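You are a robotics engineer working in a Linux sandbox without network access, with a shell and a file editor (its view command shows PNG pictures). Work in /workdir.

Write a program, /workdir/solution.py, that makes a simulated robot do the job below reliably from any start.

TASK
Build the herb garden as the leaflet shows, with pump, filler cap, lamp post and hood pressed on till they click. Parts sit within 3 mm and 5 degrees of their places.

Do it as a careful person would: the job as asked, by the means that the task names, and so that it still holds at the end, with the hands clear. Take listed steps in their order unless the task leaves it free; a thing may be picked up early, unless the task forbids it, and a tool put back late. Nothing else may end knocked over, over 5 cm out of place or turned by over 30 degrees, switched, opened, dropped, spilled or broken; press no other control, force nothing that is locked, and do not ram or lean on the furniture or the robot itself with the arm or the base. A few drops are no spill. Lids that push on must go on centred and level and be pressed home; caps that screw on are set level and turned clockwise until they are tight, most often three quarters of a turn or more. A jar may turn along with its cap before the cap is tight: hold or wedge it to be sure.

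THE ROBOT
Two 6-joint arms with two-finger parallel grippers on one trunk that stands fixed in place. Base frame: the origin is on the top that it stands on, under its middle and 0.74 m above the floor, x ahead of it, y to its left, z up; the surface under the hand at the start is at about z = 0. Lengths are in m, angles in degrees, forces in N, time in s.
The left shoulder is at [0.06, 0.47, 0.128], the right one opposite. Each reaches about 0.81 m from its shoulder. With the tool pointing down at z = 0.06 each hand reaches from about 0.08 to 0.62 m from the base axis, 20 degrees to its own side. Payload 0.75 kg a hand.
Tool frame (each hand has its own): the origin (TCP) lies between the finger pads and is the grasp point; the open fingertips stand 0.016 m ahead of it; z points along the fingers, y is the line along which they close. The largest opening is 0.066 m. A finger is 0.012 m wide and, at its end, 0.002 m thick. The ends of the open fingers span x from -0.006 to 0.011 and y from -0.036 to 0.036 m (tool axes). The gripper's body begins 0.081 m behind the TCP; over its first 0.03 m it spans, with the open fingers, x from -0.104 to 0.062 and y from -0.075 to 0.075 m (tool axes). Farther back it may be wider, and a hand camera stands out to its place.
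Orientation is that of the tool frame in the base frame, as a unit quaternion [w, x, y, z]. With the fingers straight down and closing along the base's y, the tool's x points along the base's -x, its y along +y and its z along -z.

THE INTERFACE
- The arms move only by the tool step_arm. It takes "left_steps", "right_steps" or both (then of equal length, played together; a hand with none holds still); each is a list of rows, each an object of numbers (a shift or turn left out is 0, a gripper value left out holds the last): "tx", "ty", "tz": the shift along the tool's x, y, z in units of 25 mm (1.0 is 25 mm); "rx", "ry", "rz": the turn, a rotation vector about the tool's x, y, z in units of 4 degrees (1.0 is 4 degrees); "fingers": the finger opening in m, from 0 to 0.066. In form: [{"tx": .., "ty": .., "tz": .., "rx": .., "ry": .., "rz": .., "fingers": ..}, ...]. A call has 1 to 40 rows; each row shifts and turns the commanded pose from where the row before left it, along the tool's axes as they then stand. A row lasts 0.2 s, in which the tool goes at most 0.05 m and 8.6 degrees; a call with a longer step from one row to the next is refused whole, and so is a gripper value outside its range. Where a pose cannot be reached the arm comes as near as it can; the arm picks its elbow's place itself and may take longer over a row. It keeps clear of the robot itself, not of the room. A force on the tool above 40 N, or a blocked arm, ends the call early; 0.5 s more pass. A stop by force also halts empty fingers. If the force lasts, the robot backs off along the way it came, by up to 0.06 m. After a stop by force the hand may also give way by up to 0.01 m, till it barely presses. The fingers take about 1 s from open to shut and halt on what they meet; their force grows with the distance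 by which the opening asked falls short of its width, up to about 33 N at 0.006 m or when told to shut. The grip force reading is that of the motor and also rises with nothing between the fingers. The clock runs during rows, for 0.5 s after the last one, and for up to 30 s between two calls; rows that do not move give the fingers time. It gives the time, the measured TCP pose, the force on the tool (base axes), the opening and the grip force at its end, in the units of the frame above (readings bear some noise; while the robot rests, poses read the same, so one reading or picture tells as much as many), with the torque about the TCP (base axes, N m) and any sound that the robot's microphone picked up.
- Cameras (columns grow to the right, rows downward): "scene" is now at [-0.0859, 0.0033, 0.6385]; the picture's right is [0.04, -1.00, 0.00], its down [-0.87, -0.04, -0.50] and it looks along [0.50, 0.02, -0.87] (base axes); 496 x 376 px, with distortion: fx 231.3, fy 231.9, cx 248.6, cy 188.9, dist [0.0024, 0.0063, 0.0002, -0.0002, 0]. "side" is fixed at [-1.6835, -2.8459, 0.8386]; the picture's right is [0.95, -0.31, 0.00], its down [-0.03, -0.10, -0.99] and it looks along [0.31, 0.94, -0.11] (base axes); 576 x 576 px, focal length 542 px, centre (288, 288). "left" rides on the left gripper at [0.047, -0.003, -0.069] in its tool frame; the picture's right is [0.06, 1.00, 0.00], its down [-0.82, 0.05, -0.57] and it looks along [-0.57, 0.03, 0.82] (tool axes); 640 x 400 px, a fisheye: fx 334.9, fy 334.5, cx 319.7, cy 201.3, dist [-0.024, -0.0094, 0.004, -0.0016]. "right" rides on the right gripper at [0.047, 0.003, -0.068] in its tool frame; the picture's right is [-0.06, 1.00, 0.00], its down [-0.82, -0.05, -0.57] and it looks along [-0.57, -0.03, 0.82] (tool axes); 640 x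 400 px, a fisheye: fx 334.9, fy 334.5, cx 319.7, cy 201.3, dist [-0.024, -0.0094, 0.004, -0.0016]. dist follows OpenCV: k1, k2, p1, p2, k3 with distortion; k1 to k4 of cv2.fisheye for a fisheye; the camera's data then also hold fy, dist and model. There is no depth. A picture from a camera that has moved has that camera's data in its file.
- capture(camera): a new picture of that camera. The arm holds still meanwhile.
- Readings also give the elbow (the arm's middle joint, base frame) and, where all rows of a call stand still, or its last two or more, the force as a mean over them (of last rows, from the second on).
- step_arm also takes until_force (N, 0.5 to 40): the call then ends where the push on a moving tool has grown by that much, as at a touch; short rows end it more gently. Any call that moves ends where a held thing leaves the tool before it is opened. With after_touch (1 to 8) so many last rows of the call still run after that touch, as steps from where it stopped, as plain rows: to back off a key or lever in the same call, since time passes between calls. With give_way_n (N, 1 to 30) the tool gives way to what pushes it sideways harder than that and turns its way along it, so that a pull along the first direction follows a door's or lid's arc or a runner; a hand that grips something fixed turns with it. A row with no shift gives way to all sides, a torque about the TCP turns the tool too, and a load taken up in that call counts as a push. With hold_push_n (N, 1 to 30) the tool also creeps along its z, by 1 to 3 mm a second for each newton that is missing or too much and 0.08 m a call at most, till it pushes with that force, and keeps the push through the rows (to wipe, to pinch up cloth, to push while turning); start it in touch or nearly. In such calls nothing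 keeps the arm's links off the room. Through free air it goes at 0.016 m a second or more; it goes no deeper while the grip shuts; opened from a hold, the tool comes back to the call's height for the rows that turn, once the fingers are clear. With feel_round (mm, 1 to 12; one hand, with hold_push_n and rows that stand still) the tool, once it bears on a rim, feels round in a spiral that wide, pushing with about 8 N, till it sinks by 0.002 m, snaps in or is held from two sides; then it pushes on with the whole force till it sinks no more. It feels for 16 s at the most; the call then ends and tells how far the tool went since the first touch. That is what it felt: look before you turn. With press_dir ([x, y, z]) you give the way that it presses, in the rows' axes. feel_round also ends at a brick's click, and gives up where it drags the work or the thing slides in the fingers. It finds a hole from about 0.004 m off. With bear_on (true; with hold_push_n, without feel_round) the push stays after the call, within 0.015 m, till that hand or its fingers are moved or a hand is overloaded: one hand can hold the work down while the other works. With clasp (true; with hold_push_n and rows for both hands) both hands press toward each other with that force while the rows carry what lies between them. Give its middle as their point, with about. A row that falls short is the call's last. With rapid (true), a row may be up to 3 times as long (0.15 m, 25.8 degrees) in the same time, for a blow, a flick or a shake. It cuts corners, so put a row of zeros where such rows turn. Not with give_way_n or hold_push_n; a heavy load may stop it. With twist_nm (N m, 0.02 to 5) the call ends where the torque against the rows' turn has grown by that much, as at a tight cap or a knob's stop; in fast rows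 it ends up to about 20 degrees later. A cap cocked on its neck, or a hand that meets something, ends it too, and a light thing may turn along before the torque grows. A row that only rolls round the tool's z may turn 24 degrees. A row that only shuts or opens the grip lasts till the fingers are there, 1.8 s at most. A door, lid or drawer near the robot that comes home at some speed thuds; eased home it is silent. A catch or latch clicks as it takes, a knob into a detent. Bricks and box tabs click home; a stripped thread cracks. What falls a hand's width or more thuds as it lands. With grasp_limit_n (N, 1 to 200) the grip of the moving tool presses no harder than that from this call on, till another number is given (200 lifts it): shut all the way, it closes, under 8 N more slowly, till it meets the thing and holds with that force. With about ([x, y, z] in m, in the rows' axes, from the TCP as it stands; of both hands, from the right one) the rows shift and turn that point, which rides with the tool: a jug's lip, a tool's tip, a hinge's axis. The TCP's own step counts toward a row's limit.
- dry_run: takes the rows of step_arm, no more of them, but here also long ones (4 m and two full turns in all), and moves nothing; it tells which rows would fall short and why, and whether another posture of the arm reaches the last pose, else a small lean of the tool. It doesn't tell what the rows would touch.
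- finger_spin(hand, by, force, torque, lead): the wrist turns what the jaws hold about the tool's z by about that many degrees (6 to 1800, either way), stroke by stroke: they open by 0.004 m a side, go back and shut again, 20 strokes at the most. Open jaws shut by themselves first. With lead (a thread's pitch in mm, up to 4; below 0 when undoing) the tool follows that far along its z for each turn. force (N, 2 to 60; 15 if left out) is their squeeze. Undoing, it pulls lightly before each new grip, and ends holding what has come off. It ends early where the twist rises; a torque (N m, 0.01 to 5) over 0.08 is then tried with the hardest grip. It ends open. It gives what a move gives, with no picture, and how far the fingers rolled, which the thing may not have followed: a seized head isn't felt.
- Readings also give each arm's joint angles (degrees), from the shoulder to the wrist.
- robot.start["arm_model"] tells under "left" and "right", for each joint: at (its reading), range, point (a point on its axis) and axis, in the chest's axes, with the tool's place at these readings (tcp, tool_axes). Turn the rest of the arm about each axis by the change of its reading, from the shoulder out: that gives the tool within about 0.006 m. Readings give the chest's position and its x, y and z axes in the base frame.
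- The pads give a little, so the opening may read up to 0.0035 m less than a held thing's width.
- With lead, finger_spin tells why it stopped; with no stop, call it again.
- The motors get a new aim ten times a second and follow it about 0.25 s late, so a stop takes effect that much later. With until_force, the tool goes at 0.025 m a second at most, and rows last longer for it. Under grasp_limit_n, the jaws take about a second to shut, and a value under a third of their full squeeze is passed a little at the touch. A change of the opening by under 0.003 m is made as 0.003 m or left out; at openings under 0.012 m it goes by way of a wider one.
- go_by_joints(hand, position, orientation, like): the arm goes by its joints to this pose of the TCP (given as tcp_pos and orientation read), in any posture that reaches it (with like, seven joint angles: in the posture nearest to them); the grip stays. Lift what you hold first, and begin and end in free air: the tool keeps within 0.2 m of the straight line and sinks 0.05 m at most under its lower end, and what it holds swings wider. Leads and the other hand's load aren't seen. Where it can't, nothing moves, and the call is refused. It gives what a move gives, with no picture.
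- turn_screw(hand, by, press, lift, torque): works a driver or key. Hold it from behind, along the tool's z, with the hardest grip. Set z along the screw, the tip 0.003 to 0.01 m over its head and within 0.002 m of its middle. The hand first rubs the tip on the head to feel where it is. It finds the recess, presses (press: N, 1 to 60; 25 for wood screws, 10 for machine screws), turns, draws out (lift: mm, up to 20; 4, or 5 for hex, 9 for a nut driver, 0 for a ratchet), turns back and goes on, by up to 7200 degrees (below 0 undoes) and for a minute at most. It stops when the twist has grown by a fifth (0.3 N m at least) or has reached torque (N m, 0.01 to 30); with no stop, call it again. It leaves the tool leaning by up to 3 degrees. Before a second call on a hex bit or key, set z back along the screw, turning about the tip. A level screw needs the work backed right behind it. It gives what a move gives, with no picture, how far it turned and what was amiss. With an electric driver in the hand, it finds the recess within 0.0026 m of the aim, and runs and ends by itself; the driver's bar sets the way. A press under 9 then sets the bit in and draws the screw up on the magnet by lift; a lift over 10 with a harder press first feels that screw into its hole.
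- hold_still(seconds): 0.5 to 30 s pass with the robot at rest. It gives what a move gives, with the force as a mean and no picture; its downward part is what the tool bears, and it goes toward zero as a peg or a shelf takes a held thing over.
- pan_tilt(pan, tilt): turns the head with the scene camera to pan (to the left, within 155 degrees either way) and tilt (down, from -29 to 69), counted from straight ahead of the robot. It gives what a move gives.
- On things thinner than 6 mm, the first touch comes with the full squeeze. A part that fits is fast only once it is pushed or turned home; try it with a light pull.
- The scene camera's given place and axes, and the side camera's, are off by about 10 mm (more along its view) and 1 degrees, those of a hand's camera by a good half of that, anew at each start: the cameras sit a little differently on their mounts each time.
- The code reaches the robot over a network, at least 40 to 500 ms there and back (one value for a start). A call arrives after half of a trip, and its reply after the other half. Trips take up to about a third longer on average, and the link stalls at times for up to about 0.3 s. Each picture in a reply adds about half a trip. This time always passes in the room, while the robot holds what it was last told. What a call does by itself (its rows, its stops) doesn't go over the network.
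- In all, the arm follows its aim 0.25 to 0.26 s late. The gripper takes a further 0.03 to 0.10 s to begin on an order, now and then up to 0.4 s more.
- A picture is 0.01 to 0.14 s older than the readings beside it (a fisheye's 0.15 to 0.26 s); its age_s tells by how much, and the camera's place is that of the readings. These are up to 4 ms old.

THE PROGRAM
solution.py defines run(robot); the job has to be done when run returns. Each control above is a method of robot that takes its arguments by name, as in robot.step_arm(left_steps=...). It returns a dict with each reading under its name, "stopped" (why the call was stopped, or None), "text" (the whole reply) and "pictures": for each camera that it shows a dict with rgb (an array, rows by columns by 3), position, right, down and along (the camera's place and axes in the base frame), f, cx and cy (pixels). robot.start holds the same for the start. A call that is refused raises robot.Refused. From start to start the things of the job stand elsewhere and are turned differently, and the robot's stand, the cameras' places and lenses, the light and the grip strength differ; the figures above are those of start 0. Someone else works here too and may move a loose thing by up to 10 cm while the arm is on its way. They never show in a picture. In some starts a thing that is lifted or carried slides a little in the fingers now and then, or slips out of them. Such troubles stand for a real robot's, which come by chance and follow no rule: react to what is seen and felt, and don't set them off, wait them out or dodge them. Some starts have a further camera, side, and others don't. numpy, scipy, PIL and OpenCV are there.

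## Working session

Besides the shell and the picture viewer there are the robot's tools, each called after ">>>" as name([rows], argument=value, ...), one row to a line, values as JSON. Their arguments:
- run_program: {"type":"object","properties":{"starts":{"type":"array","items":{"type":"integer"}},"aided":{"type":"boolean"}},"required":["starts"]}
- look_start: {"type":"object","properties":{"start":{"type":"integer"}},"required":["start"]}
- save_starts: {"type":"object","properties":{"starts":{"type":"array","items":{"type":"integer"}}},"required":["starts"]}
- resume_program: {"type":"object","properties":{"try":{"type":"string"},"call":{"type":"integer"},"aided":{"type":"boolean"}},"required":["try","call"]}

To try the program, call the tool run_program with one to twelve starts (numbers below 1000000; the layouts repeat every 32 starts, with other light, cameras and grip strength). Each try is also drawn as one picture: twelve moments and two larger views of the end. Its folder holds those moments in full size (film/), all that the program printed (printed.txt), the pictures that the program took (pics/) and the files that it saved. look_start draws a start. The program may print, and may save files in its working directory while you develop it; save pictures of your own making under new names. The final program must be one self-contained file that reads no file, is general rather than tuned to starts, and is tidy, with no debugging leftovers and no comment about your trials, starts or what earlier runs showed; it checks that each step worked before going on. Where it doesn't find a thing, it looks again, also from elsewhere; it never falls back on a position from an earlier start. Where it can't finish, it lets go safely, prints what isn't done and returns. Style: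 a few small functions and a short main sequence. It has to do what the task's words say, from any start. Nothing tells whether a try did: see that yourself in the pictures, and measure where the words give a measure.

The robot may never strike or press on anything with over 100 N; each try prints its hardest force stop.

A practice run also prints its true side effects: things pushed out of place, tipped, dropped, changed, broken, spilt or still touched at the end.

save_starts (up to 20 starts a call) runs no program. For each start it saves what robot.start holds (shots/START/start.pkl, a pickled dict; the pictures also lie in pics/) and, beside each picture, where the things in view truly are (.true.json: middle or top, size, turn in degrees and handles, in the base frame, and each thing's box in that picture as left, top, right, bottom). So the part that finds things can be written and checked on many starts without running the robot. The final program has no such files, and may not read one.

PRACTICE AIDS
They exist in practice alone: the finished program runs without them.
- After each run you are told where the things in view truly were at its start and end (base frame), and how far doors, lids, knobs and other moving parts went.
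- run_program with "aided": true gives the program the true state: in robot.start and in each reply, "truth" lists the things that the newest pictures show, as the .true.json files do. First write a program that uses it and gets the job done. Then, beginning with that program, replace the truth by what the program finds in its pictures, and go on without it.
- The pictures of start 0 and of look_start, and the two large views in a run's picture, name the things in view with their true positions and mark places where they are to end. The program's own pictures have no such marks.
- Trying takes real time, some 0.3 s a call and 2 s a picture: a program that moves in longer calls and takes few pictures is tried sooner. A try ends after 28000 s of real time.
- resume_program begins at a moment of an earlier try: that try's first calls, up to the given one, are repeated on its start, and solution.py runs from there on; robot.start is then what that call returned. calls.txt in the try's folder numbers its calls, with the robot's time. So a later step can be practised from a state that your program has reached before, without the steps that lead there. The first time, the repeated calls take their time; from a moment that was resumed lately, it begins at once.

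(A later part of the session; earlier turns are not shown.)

View /workdir/tmp/b.png

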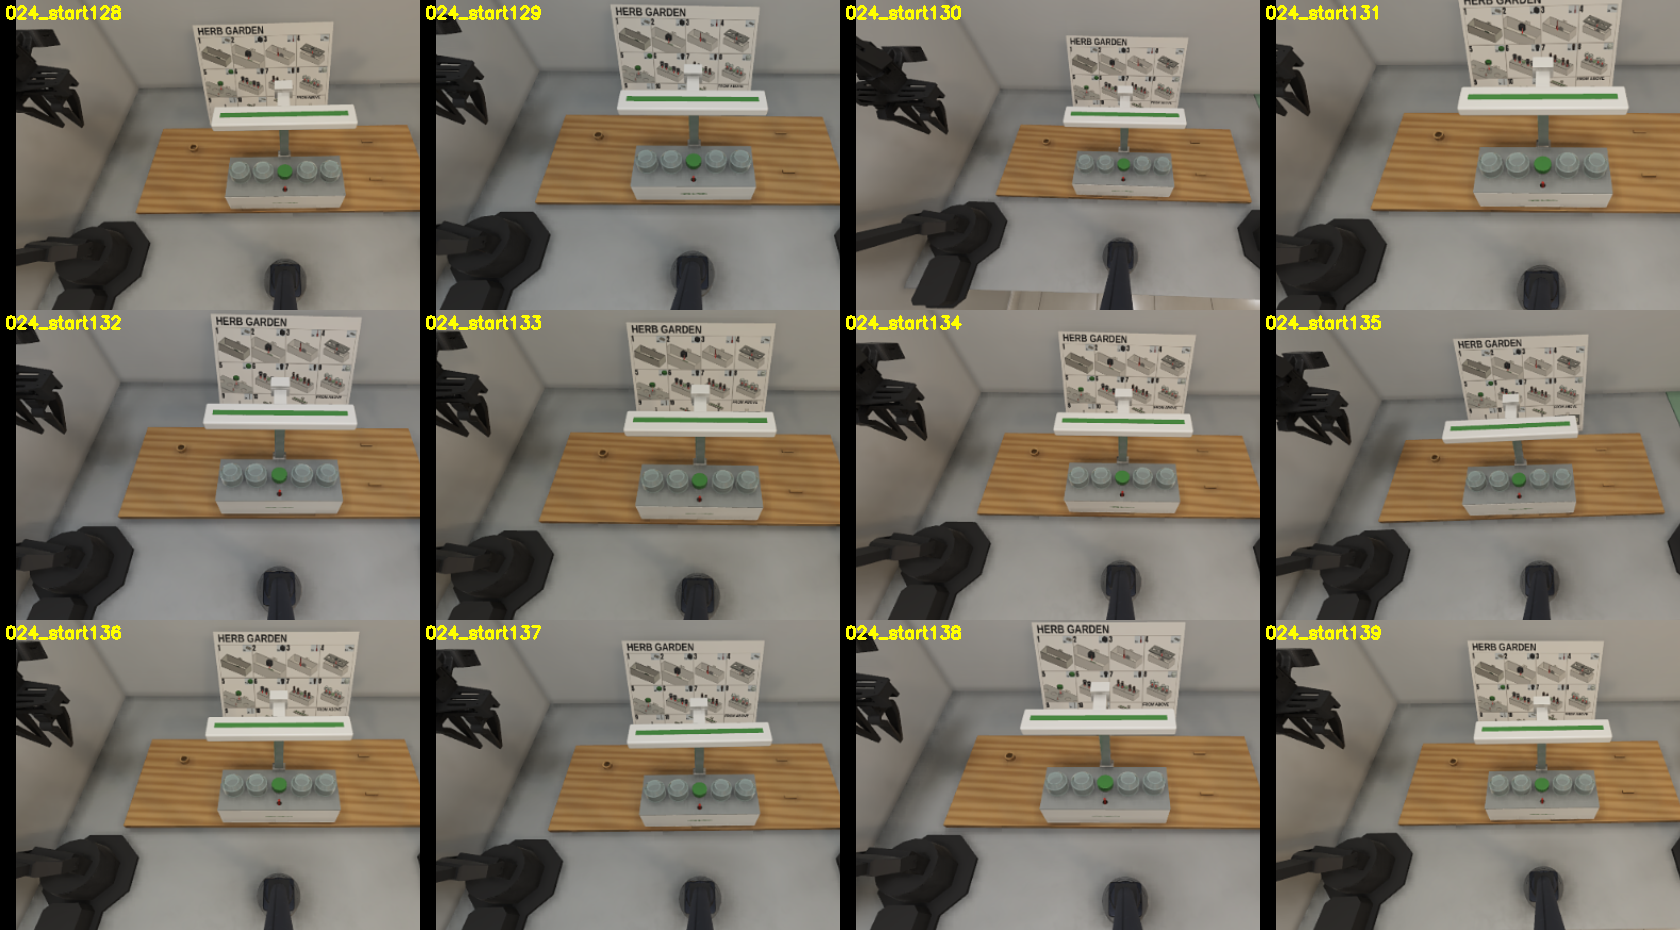

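```bash
cd /workdir && cat dev/seg; dev/seg 024_start128 170 235 '^$' 170; echo ......; dev/seg 024_start128 505 560 '^$' 190; echo ......; dev/seg 024_start134 262 310 '^$' 190
```

```text
#!/bin/bash
# seg RUN from to [grep -v]
awk -v a=$2 -v b=$3 '$1>=a && $1<=b' /workdir/runs/$1/log.txt | grep -v "${4:-XXXX}" | sed 's/^ *\([0-9]*\) *[0-9.]* /\1 /; s/  */ /g; s/ None//; s/\[ /[/g; s/ \]/]/g' | cut -c1-${5:-190}
174 above [-0.38 0.32 30.87]
175 lower 10.58 [0.76 0.11 10.64] [0.3 -0.2 1.4]
176 lower 5.29 [-0.62 -0.72 5.64] [-0.3 -0.3 2.9]
177 lower 0.0 [-0.19 -0.28 0.25] [0.3 -3.3 0.9]
178 lower 7.62 [0.05 -0.09 5.59] [-0.2 -0.5 1.2]
179 lower 0.0 [0.08 -0.41 -0.45] [0.4 0.2 5.7]
182 see float 0.86 111 [-0.12 -0.05 -0.34]
182 off seat float 0.13 -0.34 0.09 False
182 CHECKPOINT s1
182 ===== deck 0 drop 0.0 from [427.53 -10.54 32.71] tilt 0.17 left 0.89 leans 14.84 15.06
185 see deck 0.93 188 [1.14 -0.18 0.58]
187 lower 11.41 [1.67 -0.79 18.24] [3.7 -6. 0.1]
188 TROUBLE the fingers met something at the deck
201 garden tank 0.87 902 [-0.36 0.28 -0.84 -0.11 0.03 0.15]
201 stock deck [428.67 -10.72 33.29] 5 0.94 1458 [-0.65 0.4 -1.11]
201 look_for deck 6 []
201 ===== deck 0 drop 0.0 from [428.02 -10.32 32.18] tilt 0.38 left 0.91 leans 14.87 15.03
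204 see deck 0.92 196 [-0.3 -0.21 1.45]
207 lower 10.12 [0.78 -0.86 12.61] [-0.1 -1.1 1.]
208 lower 0.0 [1.09 -0.72 4.48] [3. -4. 0.9]
211 gripped 31.5 32.0 [-0.26 -0.38 -0.9]
214 load deck 0.84 112 [-0.07 0. 0.25 -0.15 -1.36 -0.27]
214 base tank 0.0 0 [0. 0. 0. 0. -0. 0.]
217 above [-0.19 -0.55 32.12]
218 load deck 0.8 111 [0.1 0.01 0.05 0.11 1.49 0.24]
218 base tank 0.0 0 [0. 0. 0. 0. -0. 0.]
221 above [-0.3 -0.08 33.69]
222 lower 6.84 [0.09 -0.6 6.7] [1.1 -3.3 -0.6]
223 lower 0.0 [-0.41 -0.17 0.26] [0.5 -2. 0.5]
224 lower 10.13 [-0.53 1.09 9.62] [-0.7 0.4 -0.3]
225 lower 0.0 [-1.04 0.63 0.9] [-0.1 -2.9 6.5]
228 see deck 0.93 197 [-0.46 0.61 1.49]
228 off seat deck 0.77 1.49 0.16 False
228 CHECKPOINT s2
228 ===== cap 0 drop 0.0 from [391.7 234.01 22.95] tilt 2.49 left 1.93 leans 2.49 0.06
231 see cap 0.88 107 [-0.02 0.46 0.59]
234 lower 10.69 [-0.42 0.86 11.23] [0.7 0.5 1.9]
235 lower 0.0 [-0.08 -0.92 0.49] [0.5 -0.5 2.2]
......
505 lower 8.69 [0.18 -0.01 9.33] [1. -0.8 1.6]
506 lower 0.0 [0.24 0.11 1.67] [1.3 -0.6 1.]
510 see plug 0.76 114 [0.61 -0.89 -0.23]
510 ===== plug 118 drop 0.01 from [449.57 379.48 28.72] tilt 89.17 left 3.67 leans 14.17 74.98
513 see plug 0.8 66 [1.46 -0.74 1.12]
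515 lower 11.13 [0.65 1.97 12.23] [1.3 0. 1.3]
516 lower 0.0 [-1.21 0.86 0.32] [0.3 0.8 1.8]
520 gripped 27.3 28.4 [3.56 -1.69 2.42]
523 load plug 1.0 43 [0.57 0.06 -0.2 -0.37 0.49 0.14]
523 base deck 0.0 0 [0. 0. 0. -0. -0. -0.]
524 above [-0.18 -0.33 44.59]
525 load plug 0.93 42 [0.43 0.16 -0.11 -0.27 -1.17 -0.52]
525 base deck 0.33 3 [-0.14 0. -0.03 0. 0. -0.]
525 TROUBLE out of reach
527 load plug 0.95 42 [0.1 0.01 -0.04 -0.13 -0.17 -0.1]
529 load plug 0.93 42 [-0.11 -0.06 -0.04 -0.03 0.3 0.17]
531 lower 13.58 [0.57 0.04 12.28] [0.4 -0.5 0.5]
532 lower 6.79 [0.14 0.18 6.86] [-3. 1.2 1.9]
533 lower 0.0 [0.92 -0.26 1.31] [-0.1 0. 1.]
537 see plug 0.6 67 [-0.09 1.18 0.03]
537 ===== plug 118 drop 0.0 from [449.72 380.73 46.] tilt 1.52 left 4.57 leans 1.52 0.02
539 see plug 0.81 113 [0.13 -0.61 -0.65]
541 lower 10.22 [0.57 0. 10.41] [1.3 -0.2 0.3]
542 lower 0.0 [1.41 -0.34 0.46] [2.8 -0.6 1.4]
545 gripped 27.8 28.4 [-0.24 -0.01 -1.16]
548 load plug 0.77 87 [-1.22 0.1 0.91 0.34 0.72 0.1]
548 base deck 0.9 48 [-0.62 1.58 -0.25 -0. -0. 0.05]
550 above [-0.46 -0.22 48.56]
551 load plug 0.82 87 [0.02 -0.01 -0.15 -0.04 0.06 -0.01]
551 base deck 0.96 46 [-0.27 -0.66 -0.15 -0. -0. -0.03]
552 above [-0.15 0.36 47.6]
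553 lower 5.8 [-0.44 -0.58 5.45] [1.4 -2.3 1.4]
554 lower 0.0 [0.42 -0.91 0.88] [-0.8 -0.7 1.7]
555 lower 24.59 [0.23 -1.13 25.78] [0.5 -0.9 1.8]
556 lower 12.29 [0.75 -0.44 13.03] [0.2 -0.5 0.8]
557 lower 0.0 [0.21 -0.69 0.9] [-0.4 -1. 1.5]
560 see plug 0.96 68 [-0.85 -0.71 -0.84]
560 off seat plug 1.11 -0.84 1.07 False
560 CHECKPOINT s11
560 ===== dome 118 drop 0.0 from [211.92 -221.65 35.75] tilt 0.33 right 1.83 leans 24.25 23.99
......
266 see pot 0.81 111 [3.79 3.5 1.86]
266 ===== pot 118 drop 0.0 from [453.2 382.31 36.54] tilt 78.89 left 4.75 leans 3.89 75.08
269 see pot 0.81 70 [0.61 -0.96 -0.77]
271 lower 11.5 [-0.27 -0.19 11.43] [0. 0.2 2.8]
272 lower 0.0 [0.29 0.12 -0.11] [0.5 0. 1.8]
273 gripped 43.9 47.0 [0.92 0.04 -1.01]
277 load pot 0.74 46 [0.85 -0.01 -1.7 -0.21 -1.31 0.21]
277 base deck 0.9 69 [-0.34 -0.64 -0.31 0.04 0.01 0.29]
279 above [0.08 0.09 45.03]
280 load pot 0.63 51 [0.62 -0.18 0.58 -0.02 2.76 0.52]
280 base deck 0.86 71 [-0.02 -0.17 -0.11 0.02 0.01 -0.09]
280 TROUBLE out of reach
282 load pot 0.67 52 [-0.22 -0.12 0.19 0.06 -0.61 -0.01]
285 load pot 0.8 46 [-0.21 0.26 -0.57 -0.17 -1.74 -0.71]
287 lower 13.46 [-0.01 0.22 12.95] [-0.5 -0.4 1.6]
288 lower 6.73 [0. -0.36 6.73] [0.4 -0.3 1.5]
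289 lower 0.0 [0.24 -1.69 0.4] [-0.8 0.3 1.5]
292 see pot 1.0 19 [1.45 0.02 1.12]
305 garden deck 0.93 104 [-0.7 0.87 -0.17 0.02 -0. -0.1]
305 stock pot [330.08 303.63 40.85] 5 0.75 704 [-0.23 -0.26 0.97]
305 stock plug [379.2 419.09 45.47] 5 0.84 566 [-0.26 -0.08 0.26]
305 stock plug [392.73 240.97 45.18] 3 0.82 312 [-0.49 -0.1 0.42]
305 stock plug [205.57 392.89 45.2] 4 0.84 430 [-0.7 -0.45 0.35]
305 look_for pot 6 []
305 ===== pot 118 drop 0.0 from [329.85 303.38 41.81] tilt 1.48 left 1.8 leans 1.48 0.05
308 see pot 0.99 80 [0.09 -0.16 -0.58]
```

```bash
cd /workdir && dev/seg 024_start136 330 560 'lower|above|base|load plug 0.[89]|stock' 190
```

```text
331 gripped 27.6 28.4 [1.49 1.17 0.76]
334 load plug 0.71 85 [-0.04 0.31 -0.02 0.3 -0.35 -0.62]
334 base deck 0.86 42 [0.43 -1.42 0.08 -0. 0. 0.01]
335 above [-0.09 -0.26 45.34]
336 load plug 0.74 85 [0.31 -0.04 -0.57 -0.08 -0.21 -0.26]
336 base deck 0.84 44 [0.06 0.25 -0.04 0.01 0.01 -0.01]
337 above [-0.5 -0.33 43.44]
338 lower 6.22 [0.61 -0.71 4.98] [3.2 -8.2 0.8]
339 lower 0.0 [0.59 -1.11 -1.02] [2.7 -8.3 1.6]
340 lower 14.99 [1.08 -0.24 12.84] [2.2 -8. 2.]
341 lower 0.0 [0.32 0.35 -0.66] [1.8 -7.6 1.]
344 see plug 0.77 70 [0.32 1.54 -0.01]
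344 off seat plug 1.57 -0.01 1.46 False
344 CHECKPOINT s8
344 ===== plug -56 drop 0.01 from [163.81 235.16 9.7] tilt 89.08 left 4.42 leans 44.11 45.0
344 route 0.01 7
349 see plug 0.38 109 [-0.59 0.6 2.43]
349 TROUBLE the plug is not where it was
362 garden deck 0.0 0 [0. 0. 0. 0. 0. -0.]
362 stock plug [169.7 354.17 12.92] 4 0.64 420 [0.51 1.61 0.68]
362 stock plug [163.81 235.16 9.7] 5 0.68 536 [1.35 0.38 2.78]
362 look_for plug 6 []
362 ===== plug -56 drop 0.01 from [165.17 235.53 12.48] tilt 86.28 left 3.15 leans 41.28 45.0
365 see plug 0.62 117 [0.28 0.23 -0.35]
367 lower 10.92 [-0.34 -0.86 10.68] [-0.7 -1.2 0.8]
368 lower 0.0 [0.13 -0.66 0.38] [-1. -0.4 1.2]
369 gripped 27.2 28.4 [0.58 -0.08 -0.34]
370 route 0.01 3
373 load plug 0.85 87 [0.53 0.28 0.31 0.09 -0.71 0.14]
373 base deck 0.88 50 [0.16 -2.83 0.38 -0.04 -0.01 0.08]
374 above [-0.13 -0.15 43.55]
375 load plug 0.89 87 [-0.09 0.1 0.12 0.37 -0. -0.02]
375 base deck 0.71 58 [0.04 -5.08 0. -0.04 -0.03 -0.12]
376 above [0.51 -0.05 42.3]
377 lower 5.65 [-0.45 0.21 6.02] [-0.1 -0.4 2.9]
378 lower 0.0 [0.2 0.39 0.34] [-0.3 0.3 1.2]
379 lower 20.89 [0.95 0.66 22.23] [0.7 0.7 2.1]
380 lower 10.45 [0.81 0.69 10.42] [0.3 -0.4 2.1]
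381 lower 0.0 [0.64 0.25 2.69] [0.4 3. 3.]
384 see plug 0.21 70 [-1.37 0.59 0.06]
398 garden deck 0.66 636 [-0.72 1.23 0.13 -0.01 0.05 0.05]
398 stock plug [272.79 -57.78 88.09] 5 0.19 355 [-1.42 -4.71 1.57]
398 cand plug 9 [272.79 -53.78 120.] 0.55 0.26 411 112.55
398 cand plug 9 [264.79 50.22 120.] 0.64 0.34 166 175.44
398 cand plug 9 [284.79 -33.78 68.] 0.33 0.0 0 0.0
398 cand plug 9 [268.79 -109.78 128.] 0.3 0.29 365 162.25
398 cand plug 9 [288.79 -97.78 68.] 0.24 0.1 122 176.98
398 look_for plug 6 ['plug']
426 route 0.01 3
458 garden deck 0.71 580 [0.21 1.52 -0.21 0.07 -0.14 0.09]
458 stock hood [377.4 -424.45 29.06] 5 0.82 1892 [-0.09 -0.02 0.36]
458 stock dome [404.81 -203.3 35.45] 5 0.93 611 [-0.34 0.04 -0.25]
458 stock dome [487.01 -202.45 35.8] 5 0.9 614 [-0.23 -0.66 -0.31]
458 stock dome [322.64 -203.38 35.95] 5 0.89 756 [0.1 0.18 -0.17]
458 stock dome [109.75 -175.09 26.04] 5 0.75 595 [-0.28 0.33 -0.25]
458 stock plug [170.22 355.78 13.6] 4 0.57 428 [0.94 -0.91 -1.06]
458 stock plug [373.73 470.27 13.01] 5 0.85 434 [-0.18 0.27 -0.84]
458 stock post [363.74 -268.89 30.37] 5 0.79 1139 [0.1 0.01 -0.82]
458 cand plug 9 [168. -420. 56.] 0.71 0.18 351 4.58
458 cand plug 14 [168. -420. 56.] 0.71 0.08 356 30.28
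458 cand plug 9 [164. 428. 60.] 0.67 0.24 169 166.12
458 cand plug 14 [164. 428. 60.] 0.67 0.22 167 173.5
458 cand plug 9 [380. 468. 36.] 0.58 0.84 432 86.33
458 cand plug 9 [72. 12. 44.] 0.54 0.19 503 20.76
458 cand plug 9 [272. -80. 116.] 0.48 0.24 333 91.06
458 cand plug 9 [172. 560. 40.] 0.43 0.17 274 91.99
458 cand plug 9 [272. 60. 116.] 0.42 0.21 337 111.78
458 cand plug 9 [280. 88. 64.] 0.42 0.09 70 177.05
458 cand plug 9 [176. 340. 32.] 0.38 0.67 316 85.85
458 cand plug 9 [272. -40. 116.] 0.37 0.23 503 89.6
458 cand plug 9 [172. -456. 48.] 0.36 0.16 360 5.6
458 cand plug 9 [172. 460. 48.] 0.3 0.15 202 160.61
458 cand plug 9 [144. 404. 44.] 0.3 0.15 305 50.31
458 cand plug 9 [276. -8. 72.] 0.28 0.27 51 92.02
458 cand plug 9 [280. -84. 68.] 0.25 0.14 168 174.58
458 ===== plug -56 drop 0.01 from [171.16 354.87 12.55] tilt 87.05 left 9.12 leans 29.96 62.94
460 route 0.01 3
463 see plug 0.68 72 [-0.99 2.31 0.8]
465 lower 10.55 [-0.07 -0.2 11.63] [-0.3 -0.1 2.2]
466 lower 0.0 [-0.03 0.06 -0.36] [-0.1 -1.4 1.8]
467 gripped 27.8 28.4 [-0.24 0.76 -1.05]
470 load plug 0.92 49 [1.39 -0.19 -1.48 0.29 -3.94 0.6]
470 base deck 0.64 25 [-0.53 3.14 -0.29 0.04 0.02 0.12]
473 above [-0.43 -0.21 41.88]
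474 load plug 0.76 80 [-0.65 -0.04 -1.2 -0.25 -1.93 0.77]
474 base deck 0.8 35 [0.26 1.18 0.11 0.01 0.01 0.16]
477 above [0.08 0.26 36.49]
478 lower 5.74 [0.55 1.14 -2.92] [-0.4 0.9 6.3]
479 lower 0.0 [0.48 0.91 -2.54] [0.6 0.3 1.5]
480 >> step_arm {} stopped in row 5 (left hand): the held thing left the tool; the commanded pose is now the measured one
480 lower 11.23 [-0.43 2.29 3.98] [-2. 0.9 0.5] stopped in row 5 (left hand): the held thing left the tool; 
482 load plug 0.24 90 [10.02 0.31 11.13 -0.97 -33.72 9.68]
482 TROUBLE the plug has shifted in the fingers
484 load plug 0.32 92 [16.18 -1.08 12.1 2.08 1.84 -1.85]
487 load plug 0.31 91 [15.11 -1.12 8.15 -3.07 9.61 -1.63]
489 lower 9.85 [0.54 0.34 9.89] [-0.6 0.2 1.]
490 lower 0.0 [0.01 -0.22 0.73] [1. -0.7 0.2]
493 see plug 0.76 78 [0.14 0.88 0.5]
493 ===== plug -56 drop 0.0 from [465.36 395.33 45.67] tilt 2.9 left 4.64 leans 9.11 11.98
495 see plug 0.89 106 [0.43 0.72 -1.48]
497 lower 10.93 [0.21 -0.04 11.19] [0.2 -0.1 1.5]
498 lower 0.0 [0.19 -0.51 1.15] [1.2 -0.2 2.4]
499 gripped 27.2 28.4 [0. -0.18 -1.65]
502 load plug 0.67 82 [-2.24 0.12 1.75 -0.26 1.57 0.01]
502 base deck 0.74 39 [0.31 0. -0.12 0.01 -0. -0.33]
505 above [0.1 -0.94 51.22]
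506 load plug 0.68 81 [-0.21 -0.01 -0.86 -0.22 0.78 -0.18]
506 base deck 0.77 39 [0.11 -0. 0.06 -0. -0. -0.15]
512 above [-0.47 -0.08 49.73]
513 lower 6.86 [0.25 -0.36 13.47] [2.3 -5.9 10.7]
515 load plug 0.7 80 [-1.66 -0.04 -2.21 0.15 3.63 0.05]
515 base deck 0.68 38 [0.6 -0. 0.05 -0. -0. 0.]
518 above [0.35 -1.67 51.59]
519 load plug 0.81 81 [-1.23 0.07 0.29 0.12 2.42 -0.37]
519 base deck 0.84 38 [-0.13 0. -0.05 0. 0. 0.08]
525 above [-0.17 0.95 49.24]
526 lower 6.62 [-0.35 -1.02 8.13] [0.5 -1.5 10.2]
527 lower 0.0 [-0.04 0.84 -3.52] [2.2 -4.9 6.1]
528 lower 21.65 [-0.62 0.08 27.54] [1.4 -3.4 6.4]
530 load plug 0.63 94 [9.57 -1.02 19.21 -4.41 -33.47 0.35]
530 base deck 0.73 45 [-0.18 -0. 0.05 -0. 0. -0.]
534 above [-0.01 -0.26 47.51]
535 load plug 0.58 96 [1.27 -0.34 0.42 -2.91 0.75 -1.17]
535 base deck 0.91 75 [-0.27 1.32 -0.15 0.02 0. 0.01]
536 above [-0.08 0.23 49.4]
537 lower 6.7 [0.11 0.33 7.68] [0.8 -1.2 2.5]
538 lower 0.0 [-0.38 0.4 1.45] [1.6 -3.1 1.3]
539 lower 24.97 [-0.93 0.31 25.49] [1. -3.4 1.7]
540 lower 12.48 [-0.36 0.18 14.06] [0.9 -0.9 2.]
541 lower 0.0 [1.23 -0.22 2.55] [0.8 -0.1 3.1]
544 see plug 0.68 60 [-1.23 -2.09 -0.59]
544 off seat plug 1.46 -0.59 0.52 False
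544 CHECKPOINT s9
544 ===== plug 56 drop 0.01 from [373.55 470.54 12.17] tilt 86.45 left 4.81 leans 13.17 75.11
546 see plug 0.77 117 [-0.95 -0.23 0.83]
548 lower 11.12 [-0.09 -0.35 10.7] [0. 0.9 2.4]
549 lower 0.0 [-0.31 0.63 -0.46] [0.3 -0.6 2.4]
550 gripped 27.8 28.4 [-0.16 0.67 -1.85]
553 load plug 0.84 85 [-0.47 0.1 0.11 -0.38 -0.06 0.05]
553 base deck 0.9 30 [0.2 -1.15 0.2 -0.01 -0.01 0.05]
554 above [0.35 -0.36 44.41]
555 load plug 0.79 85 [-0.23 -0.04 0.28 -0.21 -0.25 -0.09]
555 base deck 0.63 35 [0.37 0.64 0.09 0.01 -0.01 0.2]
557 above [0.1 -0.2 44.25]
558 lower 6.62 [0.33 -0.54 6.14] [0.6 -0.6 1.6]
559 lower 0.0 [0.28 -0.78 -0.44] [1.7 0. 1.3]
560 lower 20.38 [0.25 0.49 20.29] [-0.1 -0.6 0.6]
```

```bash
cd /workdir && dev/seg 024_start136 560 700 'lower\|above\|base\|load plug\|cand' 170; cat dev/show.py; python dev/show.py 024_start136 3 0.8 0 336 344 373 375 384 470 474 482 530
```

```text
565 see plug 0.8 70 [-0.38 0.78 0.31]
565 off seat plug 0.87 0.31 0.82 False
565 CHECKPOINT s10
566 route 0.01 2
625 garden deck 0.8 466 [-0.88 -0.07 -0. -0.04 0.09 -0.23]
625 stock hood [377.31 -424.47 29.42] 5 0.81 1817 [0.16 -0.28 -0.2]
625 stock dome [404.46 -203.26 35.2] 5 0.85 824 [0.77 0.23 0.57]
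625 stock dome [486.78 -203.11 35.49] 5 0.83 572 [0.39 0.45 -0.66]
625 stock dome [322.74 -203.2 35.78] 5 0.92 582 [0.03 -0.38 0.21]
625 stock dome [109.47 -174.76 25.78] 5 0.69 689 [-0.15 -0.61 -0.2]
625 stock post [363.84 -268.88 29.55] 5 0.88 1214 [0.24 -0.03 0.69]
625 ===== rest plug from [289.68 -28.38 121.46] tilt 122.01 left 7.48 tilt 0.0 [450. 395. 16.5] leans 62.18 63.0
628 see plug 0.66 59 [-0.74 -0.69 0.23]
637 gripped 25.8 26.0 [0.43 -0.3 2.11]
647 see plug 0.58 95 [-2.35 -2.2 2.18]
647 ===== plug 118 drop 0.01 from [447.94 392.2 47.21] tilt 2.71 left 1.36 leans 2.71 0.05
650 see plug 0.93 106 [0.81 0.43 -2.38]
655 gripped 27.8 28.4 [-0.78 -0.3 -1.43]
669 see plug 0.7 70 [-0.54 -2.39 0.26]
669 off seat plug 2.45 0.26 0.44 False
669 CHECKPOINT s11
669 ===== dome 118 drop 0.0 from [322.77 -203.58 35.99] tilt 0.28 right 1.84 leans 23.9 24.02
672 see dome 0.95 141 [-0.6 0.01 0.65]
676 gripped 52.0 54.0 [-0.04 -0.09 -1.57]
679 load dome 0.87 114 [0.06 -0.07 0.06 -0.23 -0.18 -0.09]
682 load dome 0.8 114 [-0.01 -0.06 0.02 0.27 -0.02 0.29]
694 see dome 0.97 132 [0.28 -0.07 0.42]
694 off seat dome 0.29 0.42 0.32 False
694 CHECKPOINT s12
694 ===== dome 56 drop 0.0 from [405.24 -203.03 35.76] tilt 0.38 right 1.28 leans 11.68 11.99
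696 see dome 0.93 165 [-0.99 -0.34 0.54]
700 gripped 52.0 54.0 [-0.51 0.08 -0.59]
# usage: show.py run cols scale crop n1 n2 ...   (overlay of the load / nearest part as believed before the look)
exec(open('/workdir/dev/off.py').read())
L=looks(sys.argv[1]); ims=[]; crop=int(sys.argv[4])
for n in sys.argv[5:]:
    d=L[int(n)]; v=view_of(d); ts=[t for t in v.things if t.kind not in('leaflet','board')]
    ts.sort(key=lambda t:np.linalg.norm(t.middle-apply(v.arm.tool,TIP)))
    ims.append(draw(v,ts[:1] if crop else ts,float(sys.argv[3]),n,crop=crop or None,gamma=0.5,others=ts))
sheet(ims,int(sys.argv[2]))
```

View /workdir/tmp/a.png

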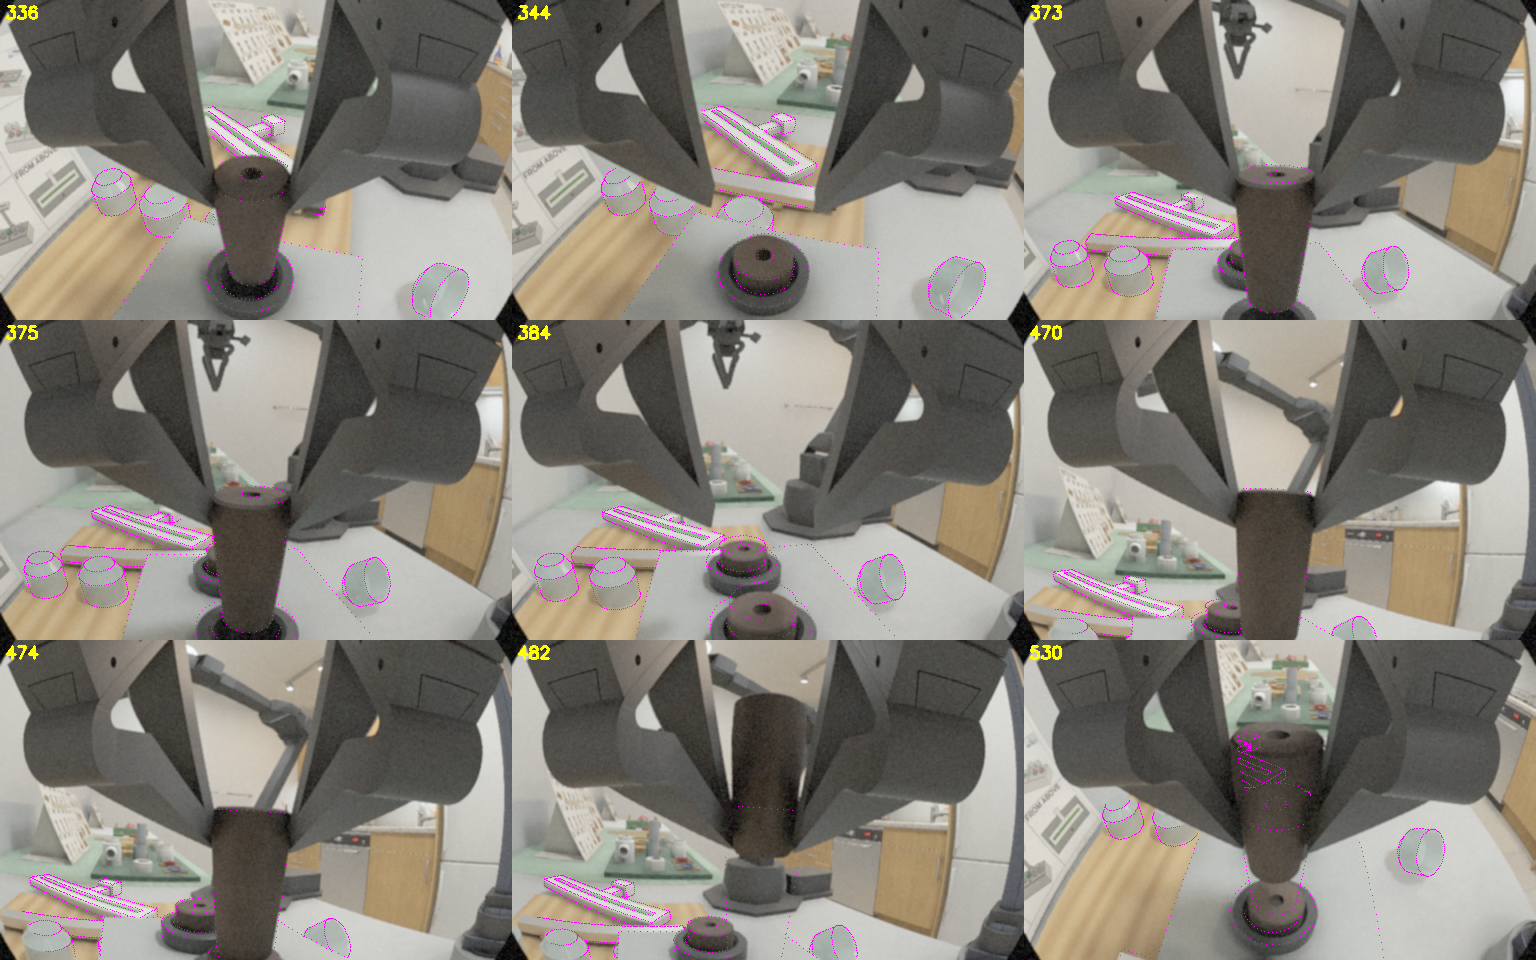

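```bash
cd /workdir && cat src/c_view.py; sed -n 1,140p src/g_find.py
```

```text
# ---------------------------------------------------------------- pictures

def sample(image, uv, mode=cv2.INTER_LINEAR):
    flat = np.asarray(uv, np.float32).reshape(-1, 2)
    padded = np.vstack([flat, np.zeros((1024 - len(flat) % 1024, 2), np.float32)]).reshape(-1, 1024, 2)
    values = cv2.remap(image, padded, None, mode, borderMode=cv2.BORDER_CONSTANT)
    return values.reshape((-1,) + image.shape[2:])[:len(flat)].reshape(np.shape(uv)[:-1] + image.shape[2:])


class View:
    """A picture with its camera's lens and pose; clear marks the pixels that show the room."""

    def __init__(self, picture):
        self.focal = np.array([picture['f'], picture.get('fy', picture['f'])])
        self.centre = np.array([picture['cx'], picture['cy']])
        self.fisheye = picture.get('model') == 'fisheye'
        self.bend = np.asarray(picture.get('dist', np.zeros(5)), float)
        self.pose = frame(picture['position'], picture['along'], np.array(picture['down'], float))
        self.image = cv2.GaussianBlur(picture['rgb'].astype(np.float32), (0, 0), 0.8)
        self.clear = np.zeros(self.image.shape[:2], np.uint8)
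        self.clear[3:-3, 3:-3] = 1
        if self.fisheye:
            row, column = np.indices(self.clear.shape)
            self.clear[np.hypot(column - self.centre[0], row - self.centre[1]) > 325] = 0

    @property
    def eye(self):
        return self.pose[:3, 3]

    def project(self, points):
        local = apply(inverse(self.pose), points)
        r, k = np.hypot(local[..., 0], local[..., 1]) + 1e-12, self.bend
        if self.fisheye:
            a = np.minimum(np.arctan2(r, local[..., 2]), 1.4)
            b = a * a
            a = a * (1 + b * (k[0] + b * (k[1] + b * (k[2] + b * k[3]))))
        else:
            a = np.minimum(r / np.maximum(local[..., 2], 1e-6), 2.2)
            a = a * (1 + a * a * (k[0] + a * a * k[1]))
        return self.centre + self.focal * local[..., :2] * (a / r)[..., None]

    def shows(self, uv):
        return sample(self.clear, uv, cv2.INTER_NEAREST) > 0

    def cover(self, outline, grow):
        """Marks what lies within this closed line of points as hidden."""
        points = np.vstack([np.linspace(a, b, 8) for a, b in zip(outline, np.roll(outline, -1, 0))])
        uv = [self.project(points).round().astype(np.int32)]
        cv2.fillPoly(self.clear, uv, 0)
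        cv2.polylines(self.clear, uv, True, 0, 2 * grow)

    def edge_maps(self, blur):
        """For eight directions, how near each pixel is to an edge that runs that way."""
        gx, gy = cv2.Sobel(self.image, -1, 1, 0, scale=0.125), cv2.Sobel(self.image, -1, 0, 1, scale=0.125)
        xx, yy, xy = (gx * gx).sum(2), (gy * gy).sum(2), (gx * gy).sum(2)
        size = np.sqrt(xx + yy)
        crisp = np.clip((size - cv2.blur(size, (9, 9)) - 0.7) / 3, 0, 1) * self.clear
        way = 0.5 * np.arctan2(2 * xy, xx - yy) + np.pi / 2
        disc = cv2.getStructuringElement(cv2.MORPH_ELLIPSE, (blur | 1, blur | 1))
        maps = [(255 * crisp * (np.abs(np.cos(way - k * np.pi / 8)) > 0.95)).astype(np.uint8) for k in range(8)]
        return np.array([cv2.blur(cv2.dilate(cv2.blur(m, (2, 2)), disc), (blur | 1, blur | 1)) for m in maps])


# ---------------------------------------------------------------- shapes

def rectangle(x0, x1, y0, y1, z):
    return np.array([[x0, y0, z], [x1, y0, z], [x1, y1, z], [x0, y1, z]]) / 1000


def circle(radius, z, x=0.0, y=0.0):
    a = np.arange(24) * np.pi / 12
    return np.c_[x + radius * np.cos(a), y + radius * np.sin(a), np.full(24, z)] / 1000


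class Shape:
    """Convex solids and the edges that they show, built from sizes in millimetres.

    The outline of a dark shape has to be so much darker inside; in a gloom under that brightness any edge will do."""

    def __init__(self, spacing, dark=0, gloom=60):
        self.spacing, self.dark, self.gloom = spacing / 1000, dark, gloom
        self.edges = np.zeros((0, 4, 3))
        self.sharp = np.zeros(0, bool)
        self.solids = []
        self.skin = np.zeros((0, 3))

    def edge(self, a, b, face, other_face, sharp=True):
        count = max(1, round(np.linalg.norm(b - a) / self.spacing))
        points = np.linspace(a, b, 2 * count + 1)[1::2]
        rest = np.broadcast_to([unit(b - a), face, other_face], (count, 3, 3))
        self.edges = np.concatenate([self.edges, np.concatenate([points[:, None], rest], 1)])
        self.sharp = np.r_[self.sharp, np.full(count, sharp)]

    def mark(self, ring, face=Z):
        for a, b in zip(ring, np.roll(ring, -1, 0)):
            self.edge(a, b, face, face)
        return self

    def bore(self, ring):
        """The mouth of a hole, of which only the near side shows well."""
        for a, b in zip(ring, np.roll(ring, -1, 0)):
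            self.edge(a, b, Z, unit(np.cross(Z, b - a)), sharp=False)
        return self

    def loft(self, low, high, drawn='low side high', solid=True):
        following = np.roll(np.arange(len(low)), -1)
        faces = unit(np.cross(low[following] - low, high - low))
        for i, j in enumerate(following):
            if 'low' in drawn:
                self.edge(low[i], low[j], faces[i], -Z)
            if 'high' in drawn:
                self.edge(high[i], high[j], faces[i], Z)
            if 'side' in drawn:
                self.edge(low[j], high[j], faces[i], faces[j], sharp=len(low) == 4)
        if solid:
            normals = np.vstack([faces, -Z, Z])
            self.solids.append((normals, (normals * np.vstack([low, low[0], high[0]])).sum(1)))
            for ring in np.linspace(low, high, 2 + int((high - low)[0, 2] / (4 * self.spacing))):
                self.skin = np.vstack([self.skin, self.dots(ring)])
        return self

    def dots(self, ring):
        if len(ring) > 8:
            return ring[::2]
        return np.vstack([np.linspace(a, b, 1 + int(np.linalg.norm(b - a) / (4 * self.spacing)), endpoint=False)
                          for a, b in zip(ring, np.roll(ring, -1, 0))])

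    def box(self, x0, x1, y0, y1, z0, z1, **how):
        return self.loft(rectangle(x0, x1, y0, y1, z0), rectangle(x0, x1, y0, y1, z1), **how)

    def cone(self, r0, r1, z0, z1, x=0.0, y=0.0, **how):
        return self.loft(circle(r0, z0, x, y), circle(r1, z1, x, y), **how)

    def distance(self, points):
        """How far the points are outside the shape at least; below zero inside it."""
        return np.min([(points @ normals.T - offsets).max(-1) for normals, offsets in self.solids], 0)

    def hides(self, eye, points, margin=-0.0004):
        hidden = np.zeros(len(points), bool)
        for normals, offsets in self.solids:
            rate = (points - eye) @ normals.T
            t = (offsets + margin - normals @ eye) / np.where(np.abs(rate) < 1e-12, 1e-12, rate)
            enter, leave = np.where(rate < 0, t, 0).max(1), np.where(rate >= 0, t, 1).min(1)
            hidden |= np.minimum(leave, 1) > np.maximum(enter, 0)
        return hidden

    def seen_from(self, eye):
        """The edge points in sight, their directions, and the outward directions of those on the outline."""
        front = np.einsum('nk,njk->nj', eye - self.edges[:, 0], self.edges[:, 2:]) > 0
        outline = front[:, 0] != front[:, 1]
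        chosen = np.flatnonzero(outline | (self.sharp & front.any(1)))
        chosen = chosen[~self.hides(eye, self.edges[chosen, 0])]
        edges = self.edges[chosen]
        return edges[:, 0], edges[:, 1], (edges[:, 2] + edges[:, 3]) * outline[chosen, None]


# ---------------------------------------------------------------- fitting shapes to pictures

Fit = namedtuple('Fit', 'pose information share count')


def in_sight(view, points, others):
    """Which of these points the view shows, with other things in the way."""
    seen = view.shows(view.project(points))
    if seen.any():
        middle = points[seen].mean(0) - view.eye
        width = np.linalg.norm(points[seen] - view.eye - middle, axis=1).max()
        for other in others:
            offset = other.middle - view.eye
            along = np.clip(offset @ middle / (middle @ middle), 0, 1)
            if np.linalg.norm(offset - along * middle) < other.radius + width:
                back = inverse(other.pose)
                seen &= ~other.shape.hides(apply(back, view.eye), apply(back, points))
    return seen


def edges_in_sight(shape, T, view, others=()):
    edges = shape.seen_from(apply(inverse(T), view.eye))
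    seen = in_sight(view, apply(T, edges[0]), others)
    return [values[seen] for values in edges]


def match_edges(view, shape, T, edges, reach):
    """Per edge point: its pixels per step of the pose, the pixels to the picture's edge, and that edge's strength."""
    points, tangents, outward = edges
    across = unit(np.cross(points - apply(inverse(T), view.eye), tangents))
    uv, ahead, aside = view.project(apply(T, [points, points + 1e-4 * tangents, points + 1e-4 * across]))
    along = unit(ahead - uv)
    normal = np.c_[along[:, 1], -along[:, 0]]
    scale = ((aside - uv) * normal).sum(1) / 1e-4
    offsets = np.arange(-reach - 2.0, reach + 3)
    line = uv[:, None] + offsets[:, None] * normal[:, None]
    before, middle, after = sample(view.image, [line + k * along[:, None] for k in (-1.5, 0, 1.5)])
    profile = (before + middle + after) / 3
    slope = (profile[:, 2:] - profile[:, :-2]) / 2
    size = np.linalg.norm(slope, axis=2)
    if shape.dark:
        way = np.sign((outward * across).sum(1) * scale)[:, None]
        gloomy = profile[:, 1:-1].mean(2) < shape.gloom
        size = np.where(way == 0, size, np.maximum(way * slope.mean(2) - shape.dark, size * gloomy))
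    a, b, c = size[:, :-2], size[:, 1:-1], size[:, 2:]
    slant = np.linalg.norm(after - before, axis=2)[:, 2:-2] / 3
    strength = np.maximum(b - slant, 0) * (b >= a) * (b > c) * view.shows(line[:, 2:-2])
    place = offsets[2:-2] + np.clip(0.5 * (a - c) / np.minimum(a - 2 * b + c, -1e-6), -0.5, 0.5)
    best = np.arange(len(points)), np.argmax(np.minimum(strength, 10) * np.exp(-(1.3 * place / reach) ** 2), 1)
    return scale[:, None] * np.c_[across, np.cross(points, across)], place[best], strength[best]


def doubt(shifts, turns):
    """The covariance of a pose, from its standard errors in millimetres and degrees."""
    return np.diag(np.r_[np.ones(3) * shifts * 0.001, np.ones(3) * np.radians(turns)] ** 2)


def carried(covariance, T):
    """The covariance of a pose, given that of another pose T that is fixed in its frame."""
    R = T[:3, :3]
    lever = np.block([[R, np.cross(np.eye(3), T[:3, 3]) @ R], [np.zeros((3, 3)), R]])
    return lever @ covariance @ lever.T


def fit(shape, guess, views, covariance, reaches=(8, 5, 3, 2), others=()):
    """The pose near the guess that lays the shape's edges on those of the pictures."""
    T, prior = guess, inverse(covariance)
    for reach in reaches:
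        shown = [(view, edges_in_sight(shape, T, view, others)) for view in views]
        matches = [match_edges(view, shape, T, edges, reach) for view, edges in shown if len(edges[0])]
        if not matches:
            return Fit(guess, np.zeros((6, 6)), 0.0, 0)
        J, miss, strength = (np.concatenate(values) for values in zip(*matches))
        step, pull = np.zeros(6), prior @ step_of(inverse(guess) @ T)
        for _ in range(3):
            weight = 0.7 * (strength > 1.5) * np.minimum(strength / 8, 1) / (1 + ((miss - J @ step) * 4 / reach) ** 2)
            information = J.T @ (J * weight[:, None])
            step = np.linalg.solve(information + prior, J.T @ (weight * miss) - pull)
        T = T @ motion(step)
    near = np.abs(miss - J @ step) < np.clip(0.0005 * np.linalg.norm(J[:, :3], axis=1), 1.2, 2)
    return Fit(T, information, float(np.mean(near & (strength > 1.5))), len(miss))


def edge_support(view, maps, edges, poses):
    """For many poses at once: how well these edge points lie on edges of the picture, and the share in view."""
    few = slice(None, None, 1 + len(edges[0]) // 120)
    ends = np.array([edges[0][few], edges[0][few] + 0.002 * edges[1][few]], np.float32)
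    support, shown = [], []
    for some in np.array_split(np.asarray(poses, np.float32), 1 + len(poses) // 500):
        uv, ahead = view.project(ends[:, None] @ some[:, :3, :3].transpose(0, 2, 1) + some[:, None, :3, 3])
        way = np.round(np.arctan2(*(ahead - uv).T[::-1]).T * 8 / np.pi).astype(int) % 8
        seen = view.shows(uv)
        column, row = (uv.round().astype(int) * seen[..., None]).transpose(2, 0, 1)
        support.append((maps[way, row, column] * seen).mean(1) / 255)
        shown.append(seen.mean(1))
    return np.concatenate(support), np.concatenate(shown)


def scatter(T, covariance, count):
    """Poses spread round T."""
    steps = np.random.default_rng(0).normal(size=(count, 6)) @ np.linalg.cholesky(covariance).T
    poses = np.tile(np.eye(4), (count, 1, 1))
    poses[:, :3, :3], poses[:, :3, 3] = Rotation.from_rotvec(steps[:, 3:]).as_matrix(), steps[:, :3]
    return T @ poses


def fit_from_afar(shape, guess, view, covariance, count=4000):
    """Like fit, for a guess that is too far off for the nearest edges to be the right ones."""
    poses = scatter(guess, covariance, count)
    support, shown = edge_support(view, view.edge_maps(15), shape.seen_from(apply(inverse(guess), view.eye)), poses)
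    starts = poses[np.argsort(-support / (shown + 0.3))[:10]]
    fits = [fit(shape, T, [view], covariance, (24, 16, 12, 8, 5, 3)) for T in starts]
    best = max(fits, key=lambda found: found.share * found.count ** 0.3)
    return fit(shape, best.pose, [view], covariance)


# ---------------------------------------------------------------- finding things

DARK, GREEN, RED, PALE = 1, 2, 3, 4
CELL = 0.004


def white_of(views):
    """The colour that this camera gives to grey."""
    pixels = np.vstack([view.image[::4, ::4][view.clear[::4, ::4] > 0] for view in views])
    level = pixels.mean(1)
    pixels = pixels[(level > np.median(level)) & (np.ptp(pixels, axis=1) < 0.25 * level) & (pixels.max(1) < 245)]
    return np.median(pixels / pixels.mean(1, keepdims=True), 0).astype(np.float32)


def tints_of(view, white):
    """Marks the pixels that have the colour of a part."""
    r, g, b = cv2.split(cv2.blur(view.image, (3, 3)) / white)
    top = np.maximum(np.maximum(r, g), b) + 1
    level = np.percentile(top[::4, ::4][view.clear[::4, ::4] > 0], 60)
    tints = np.zeros(top.shape, np.uint8)
    tints[(g - b) - 1.2 * (r - g) > 0.06 * top] = PALE
    tints[top < level * (0.6 - 0.45 * np.maximum(r - b, 0) / top)] = DARK
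    tints[g - np.maximum(r, b) > 0.18 * top + 4] = GREEN
    tints[r - np.maximum(g, b) > 0.45 * top + 8] = RED
    return tints


def agreement(points, views, screens=()):
    """For each tint and point, how well the views agree that the point has this tint."""
    votes = np.zeros((5, len(points)), np.float32)
    for view in views:
        near = np.flatnonzero(np.linalg.norm(points - view.eye, axis=1) < 0.5)
        uv = view.project(points[near])
        tint, seen = sample(view.tints, uv, cv2.INTER_NEAREST), view.shows(uv)
        plain = np.flatnonzero(seen & (tint == 0))
        for screen in screens:
            back = inverse(screen.pose)
            seen[plain] &= ~screen.shape.hides(apply(back, view.eye), apply(back, points[near[plain]]))
        votes[tint[seen], near[seen]] += 1
    return votes / (votes + votes[0] + 0.6)


class Hull:
    """The cells of space that look like a part from all sides, apart from those of the known things."""

    def __init__(self, views, things, low, high):
        self.low = np.array(low) - 16 * CELL
        size = ((np.array(high) - self.low) / (2 * CELL)).astype(int) + 8
        coarse = np.indices(size - 16).reshape(3, -1).T + 8
        likely = np.zeros(size, bool)
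        likely[tuple(coarse.T)] = agreement(self.low + (2 * coarse + 0.5) * CELL, views)[1:].max(0) > 0.5
        self.cells = np.argwhere(likely.repeat(2, 0).repeat(2, 1).repeat(2, 2))
        self.size = 2 * size
        self.values = np.ones((5, len(self.cells)))
        for thing in things:
            self.clear(thing, 0.012 if thing.kind in ('fixed', 'leaflet') else 0.0 if thing.kind == 'board' else 0.005)
        screens = [thing for thing in things if thing.kind in ('tank', 'board')]
        self.values = np.clip(3 * agreement(self.points, views, screens) - 1.6, 0, 1)
        self.keep(self.values[1:].max(0) > 0)

    @property
    def points(self):
        return self.low + self.cells * CELL

    def keep(self, chosen):
        self.cells, self.values = self.cells[chosen], self.values[:, chosen]

    def clear(self, thing, margin):
        self.keep(thing.shape.distance(apply(inverse(thing.pose), self.points)) > margin)

    def lump(self, tint):
        """The middle of the thickest lump of a tint and how full the space round it is."""
        grid = np.zeros(self.size, np.float32)
        grid[tuple(self.cells.T)] = self.values[tint]
        fullness = gaussian_filter(grid, 2.5, truncate=2.5)[tuple(self.cells.T)] * (self.values[tint] > 0.3)
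        return (self.points[np.argmax(fullness)], fullness.max()) if len(fullness) else (np.zeros(3), 0.0)

    def placings(self, kind, spot):
        """The poses of a part near this spot in which it best fills the hull, each with its score."""
        tint, probes, turns = template(kind)
        origin = np.round((spot - self.low) / CELL).astype(int) - 24
        local = self.cells - origin
        inside = ((local >= 0) & (local < 49)).all(1)
        grid = np.zeros((49, 49, 49), np.float32)
        grid[tuple(local[inside].T)] = self.values[tint, inside]
        centres = np.argwhere(grid > 0.3)
        centres = centres[np.linalg.norm(centres - 24, axis=1) < 5.5]
        strides, flat = np.array([49 * 49, 49, 1]), grid.ravel()
        best = []
        for R, offsets in zip(turns, probes):
            values = flat[(centres @ strides)[:, None] + offsets @ strides]
            scores = values[:, :PROBES].mean(1) - 0.7 * values[:, PROBES:].mean(1)
            best.append((scores.max(), pose(self.low + (origin + centres[scores.argmax()]) * CELL, R)))
        best.sort(key=lambda item: -item[0])
        return [(score, T @ pose(-Thing(kind, T).centre)) for score, T in best[:40]]


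PROBES = 80
TINTS = {'pot': DARK, 'plug': DARK, 'pump': DARK, 'cap': GREEN, 'float': RED, 'dome': PALE}


@lru_cache(None)
def template(kind):
    """A part's tint, and for many turns of it the cells that lie within it and just outside it."""
    part = Thing(kind, np.eye(4))
    points = np.random.default_rng(0).uniform(-1, 1, (60000, 3)) * (part.radius + 0.007)
    depth = part.shape.distance(points + part.centre)
    points = np.vstack([points[depth < -0.001][:PROBES], points[(depth > 0.003) & (depth < 0.007)][:PROBES]])
    turns = [(turn(Z, bearing) @ turn(X, tilt) @ turn(Z, roll))[:3, :3] for tilt in range(0, 181, 18)
             for bearing in np.linspace(0, 360, 1 + int(22 * math.sin(math.radians(tilt))), endpoint=False)
             for roll in (range(0, 180, 22) if kind == 'pump' else [0])]
    return TINTS[kind], [np.round(points @ R.T / CELL).astype(int) for R in turns], turns


def merit(found):
    return (found.share - 0.3) * found.count


def look_alikes(kind, T):
    """The poses in which a part has nearly the same outline as in this one."""
    if kind == 'pump':
        centre, turns = 0.017 * Z, Rotation.create_group('O').as_matrix()
        turns = [R for R in turns if R[:, 1].sum() > 0]
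    else:
        centre, turns = 0.015 * Z if kind == 'dome' else Thing(kind, T).centre, [np.eye(3), spin(0, 180)]
    return [T @ pose(centre, R) @ pose(-centre) for R in turns]


def best_views(views, point, count, things=()):
    """The views that show this point from nearest."""
    points = point + 0.012 * np.vstack([X, Y, -X, -Y]) + 0.005 * Z
    screens = [thing for thing in things if thing.kind in ('tank', 'leaflet')]
    showing = [view for view in views if in_sight(view, points, screens).sum() > 2]
    return sorted(showing, key=lambda view: np.linalg.norm(view.eye - point))[:count]


def fit_part(kind, guess, views, others, shifts=4, turns=12, reaches=(8, 5, 3, 2)):
    """Fits a part to the views; shifts and turns tell how far off the guess may be, in base axes about its middle."""
```

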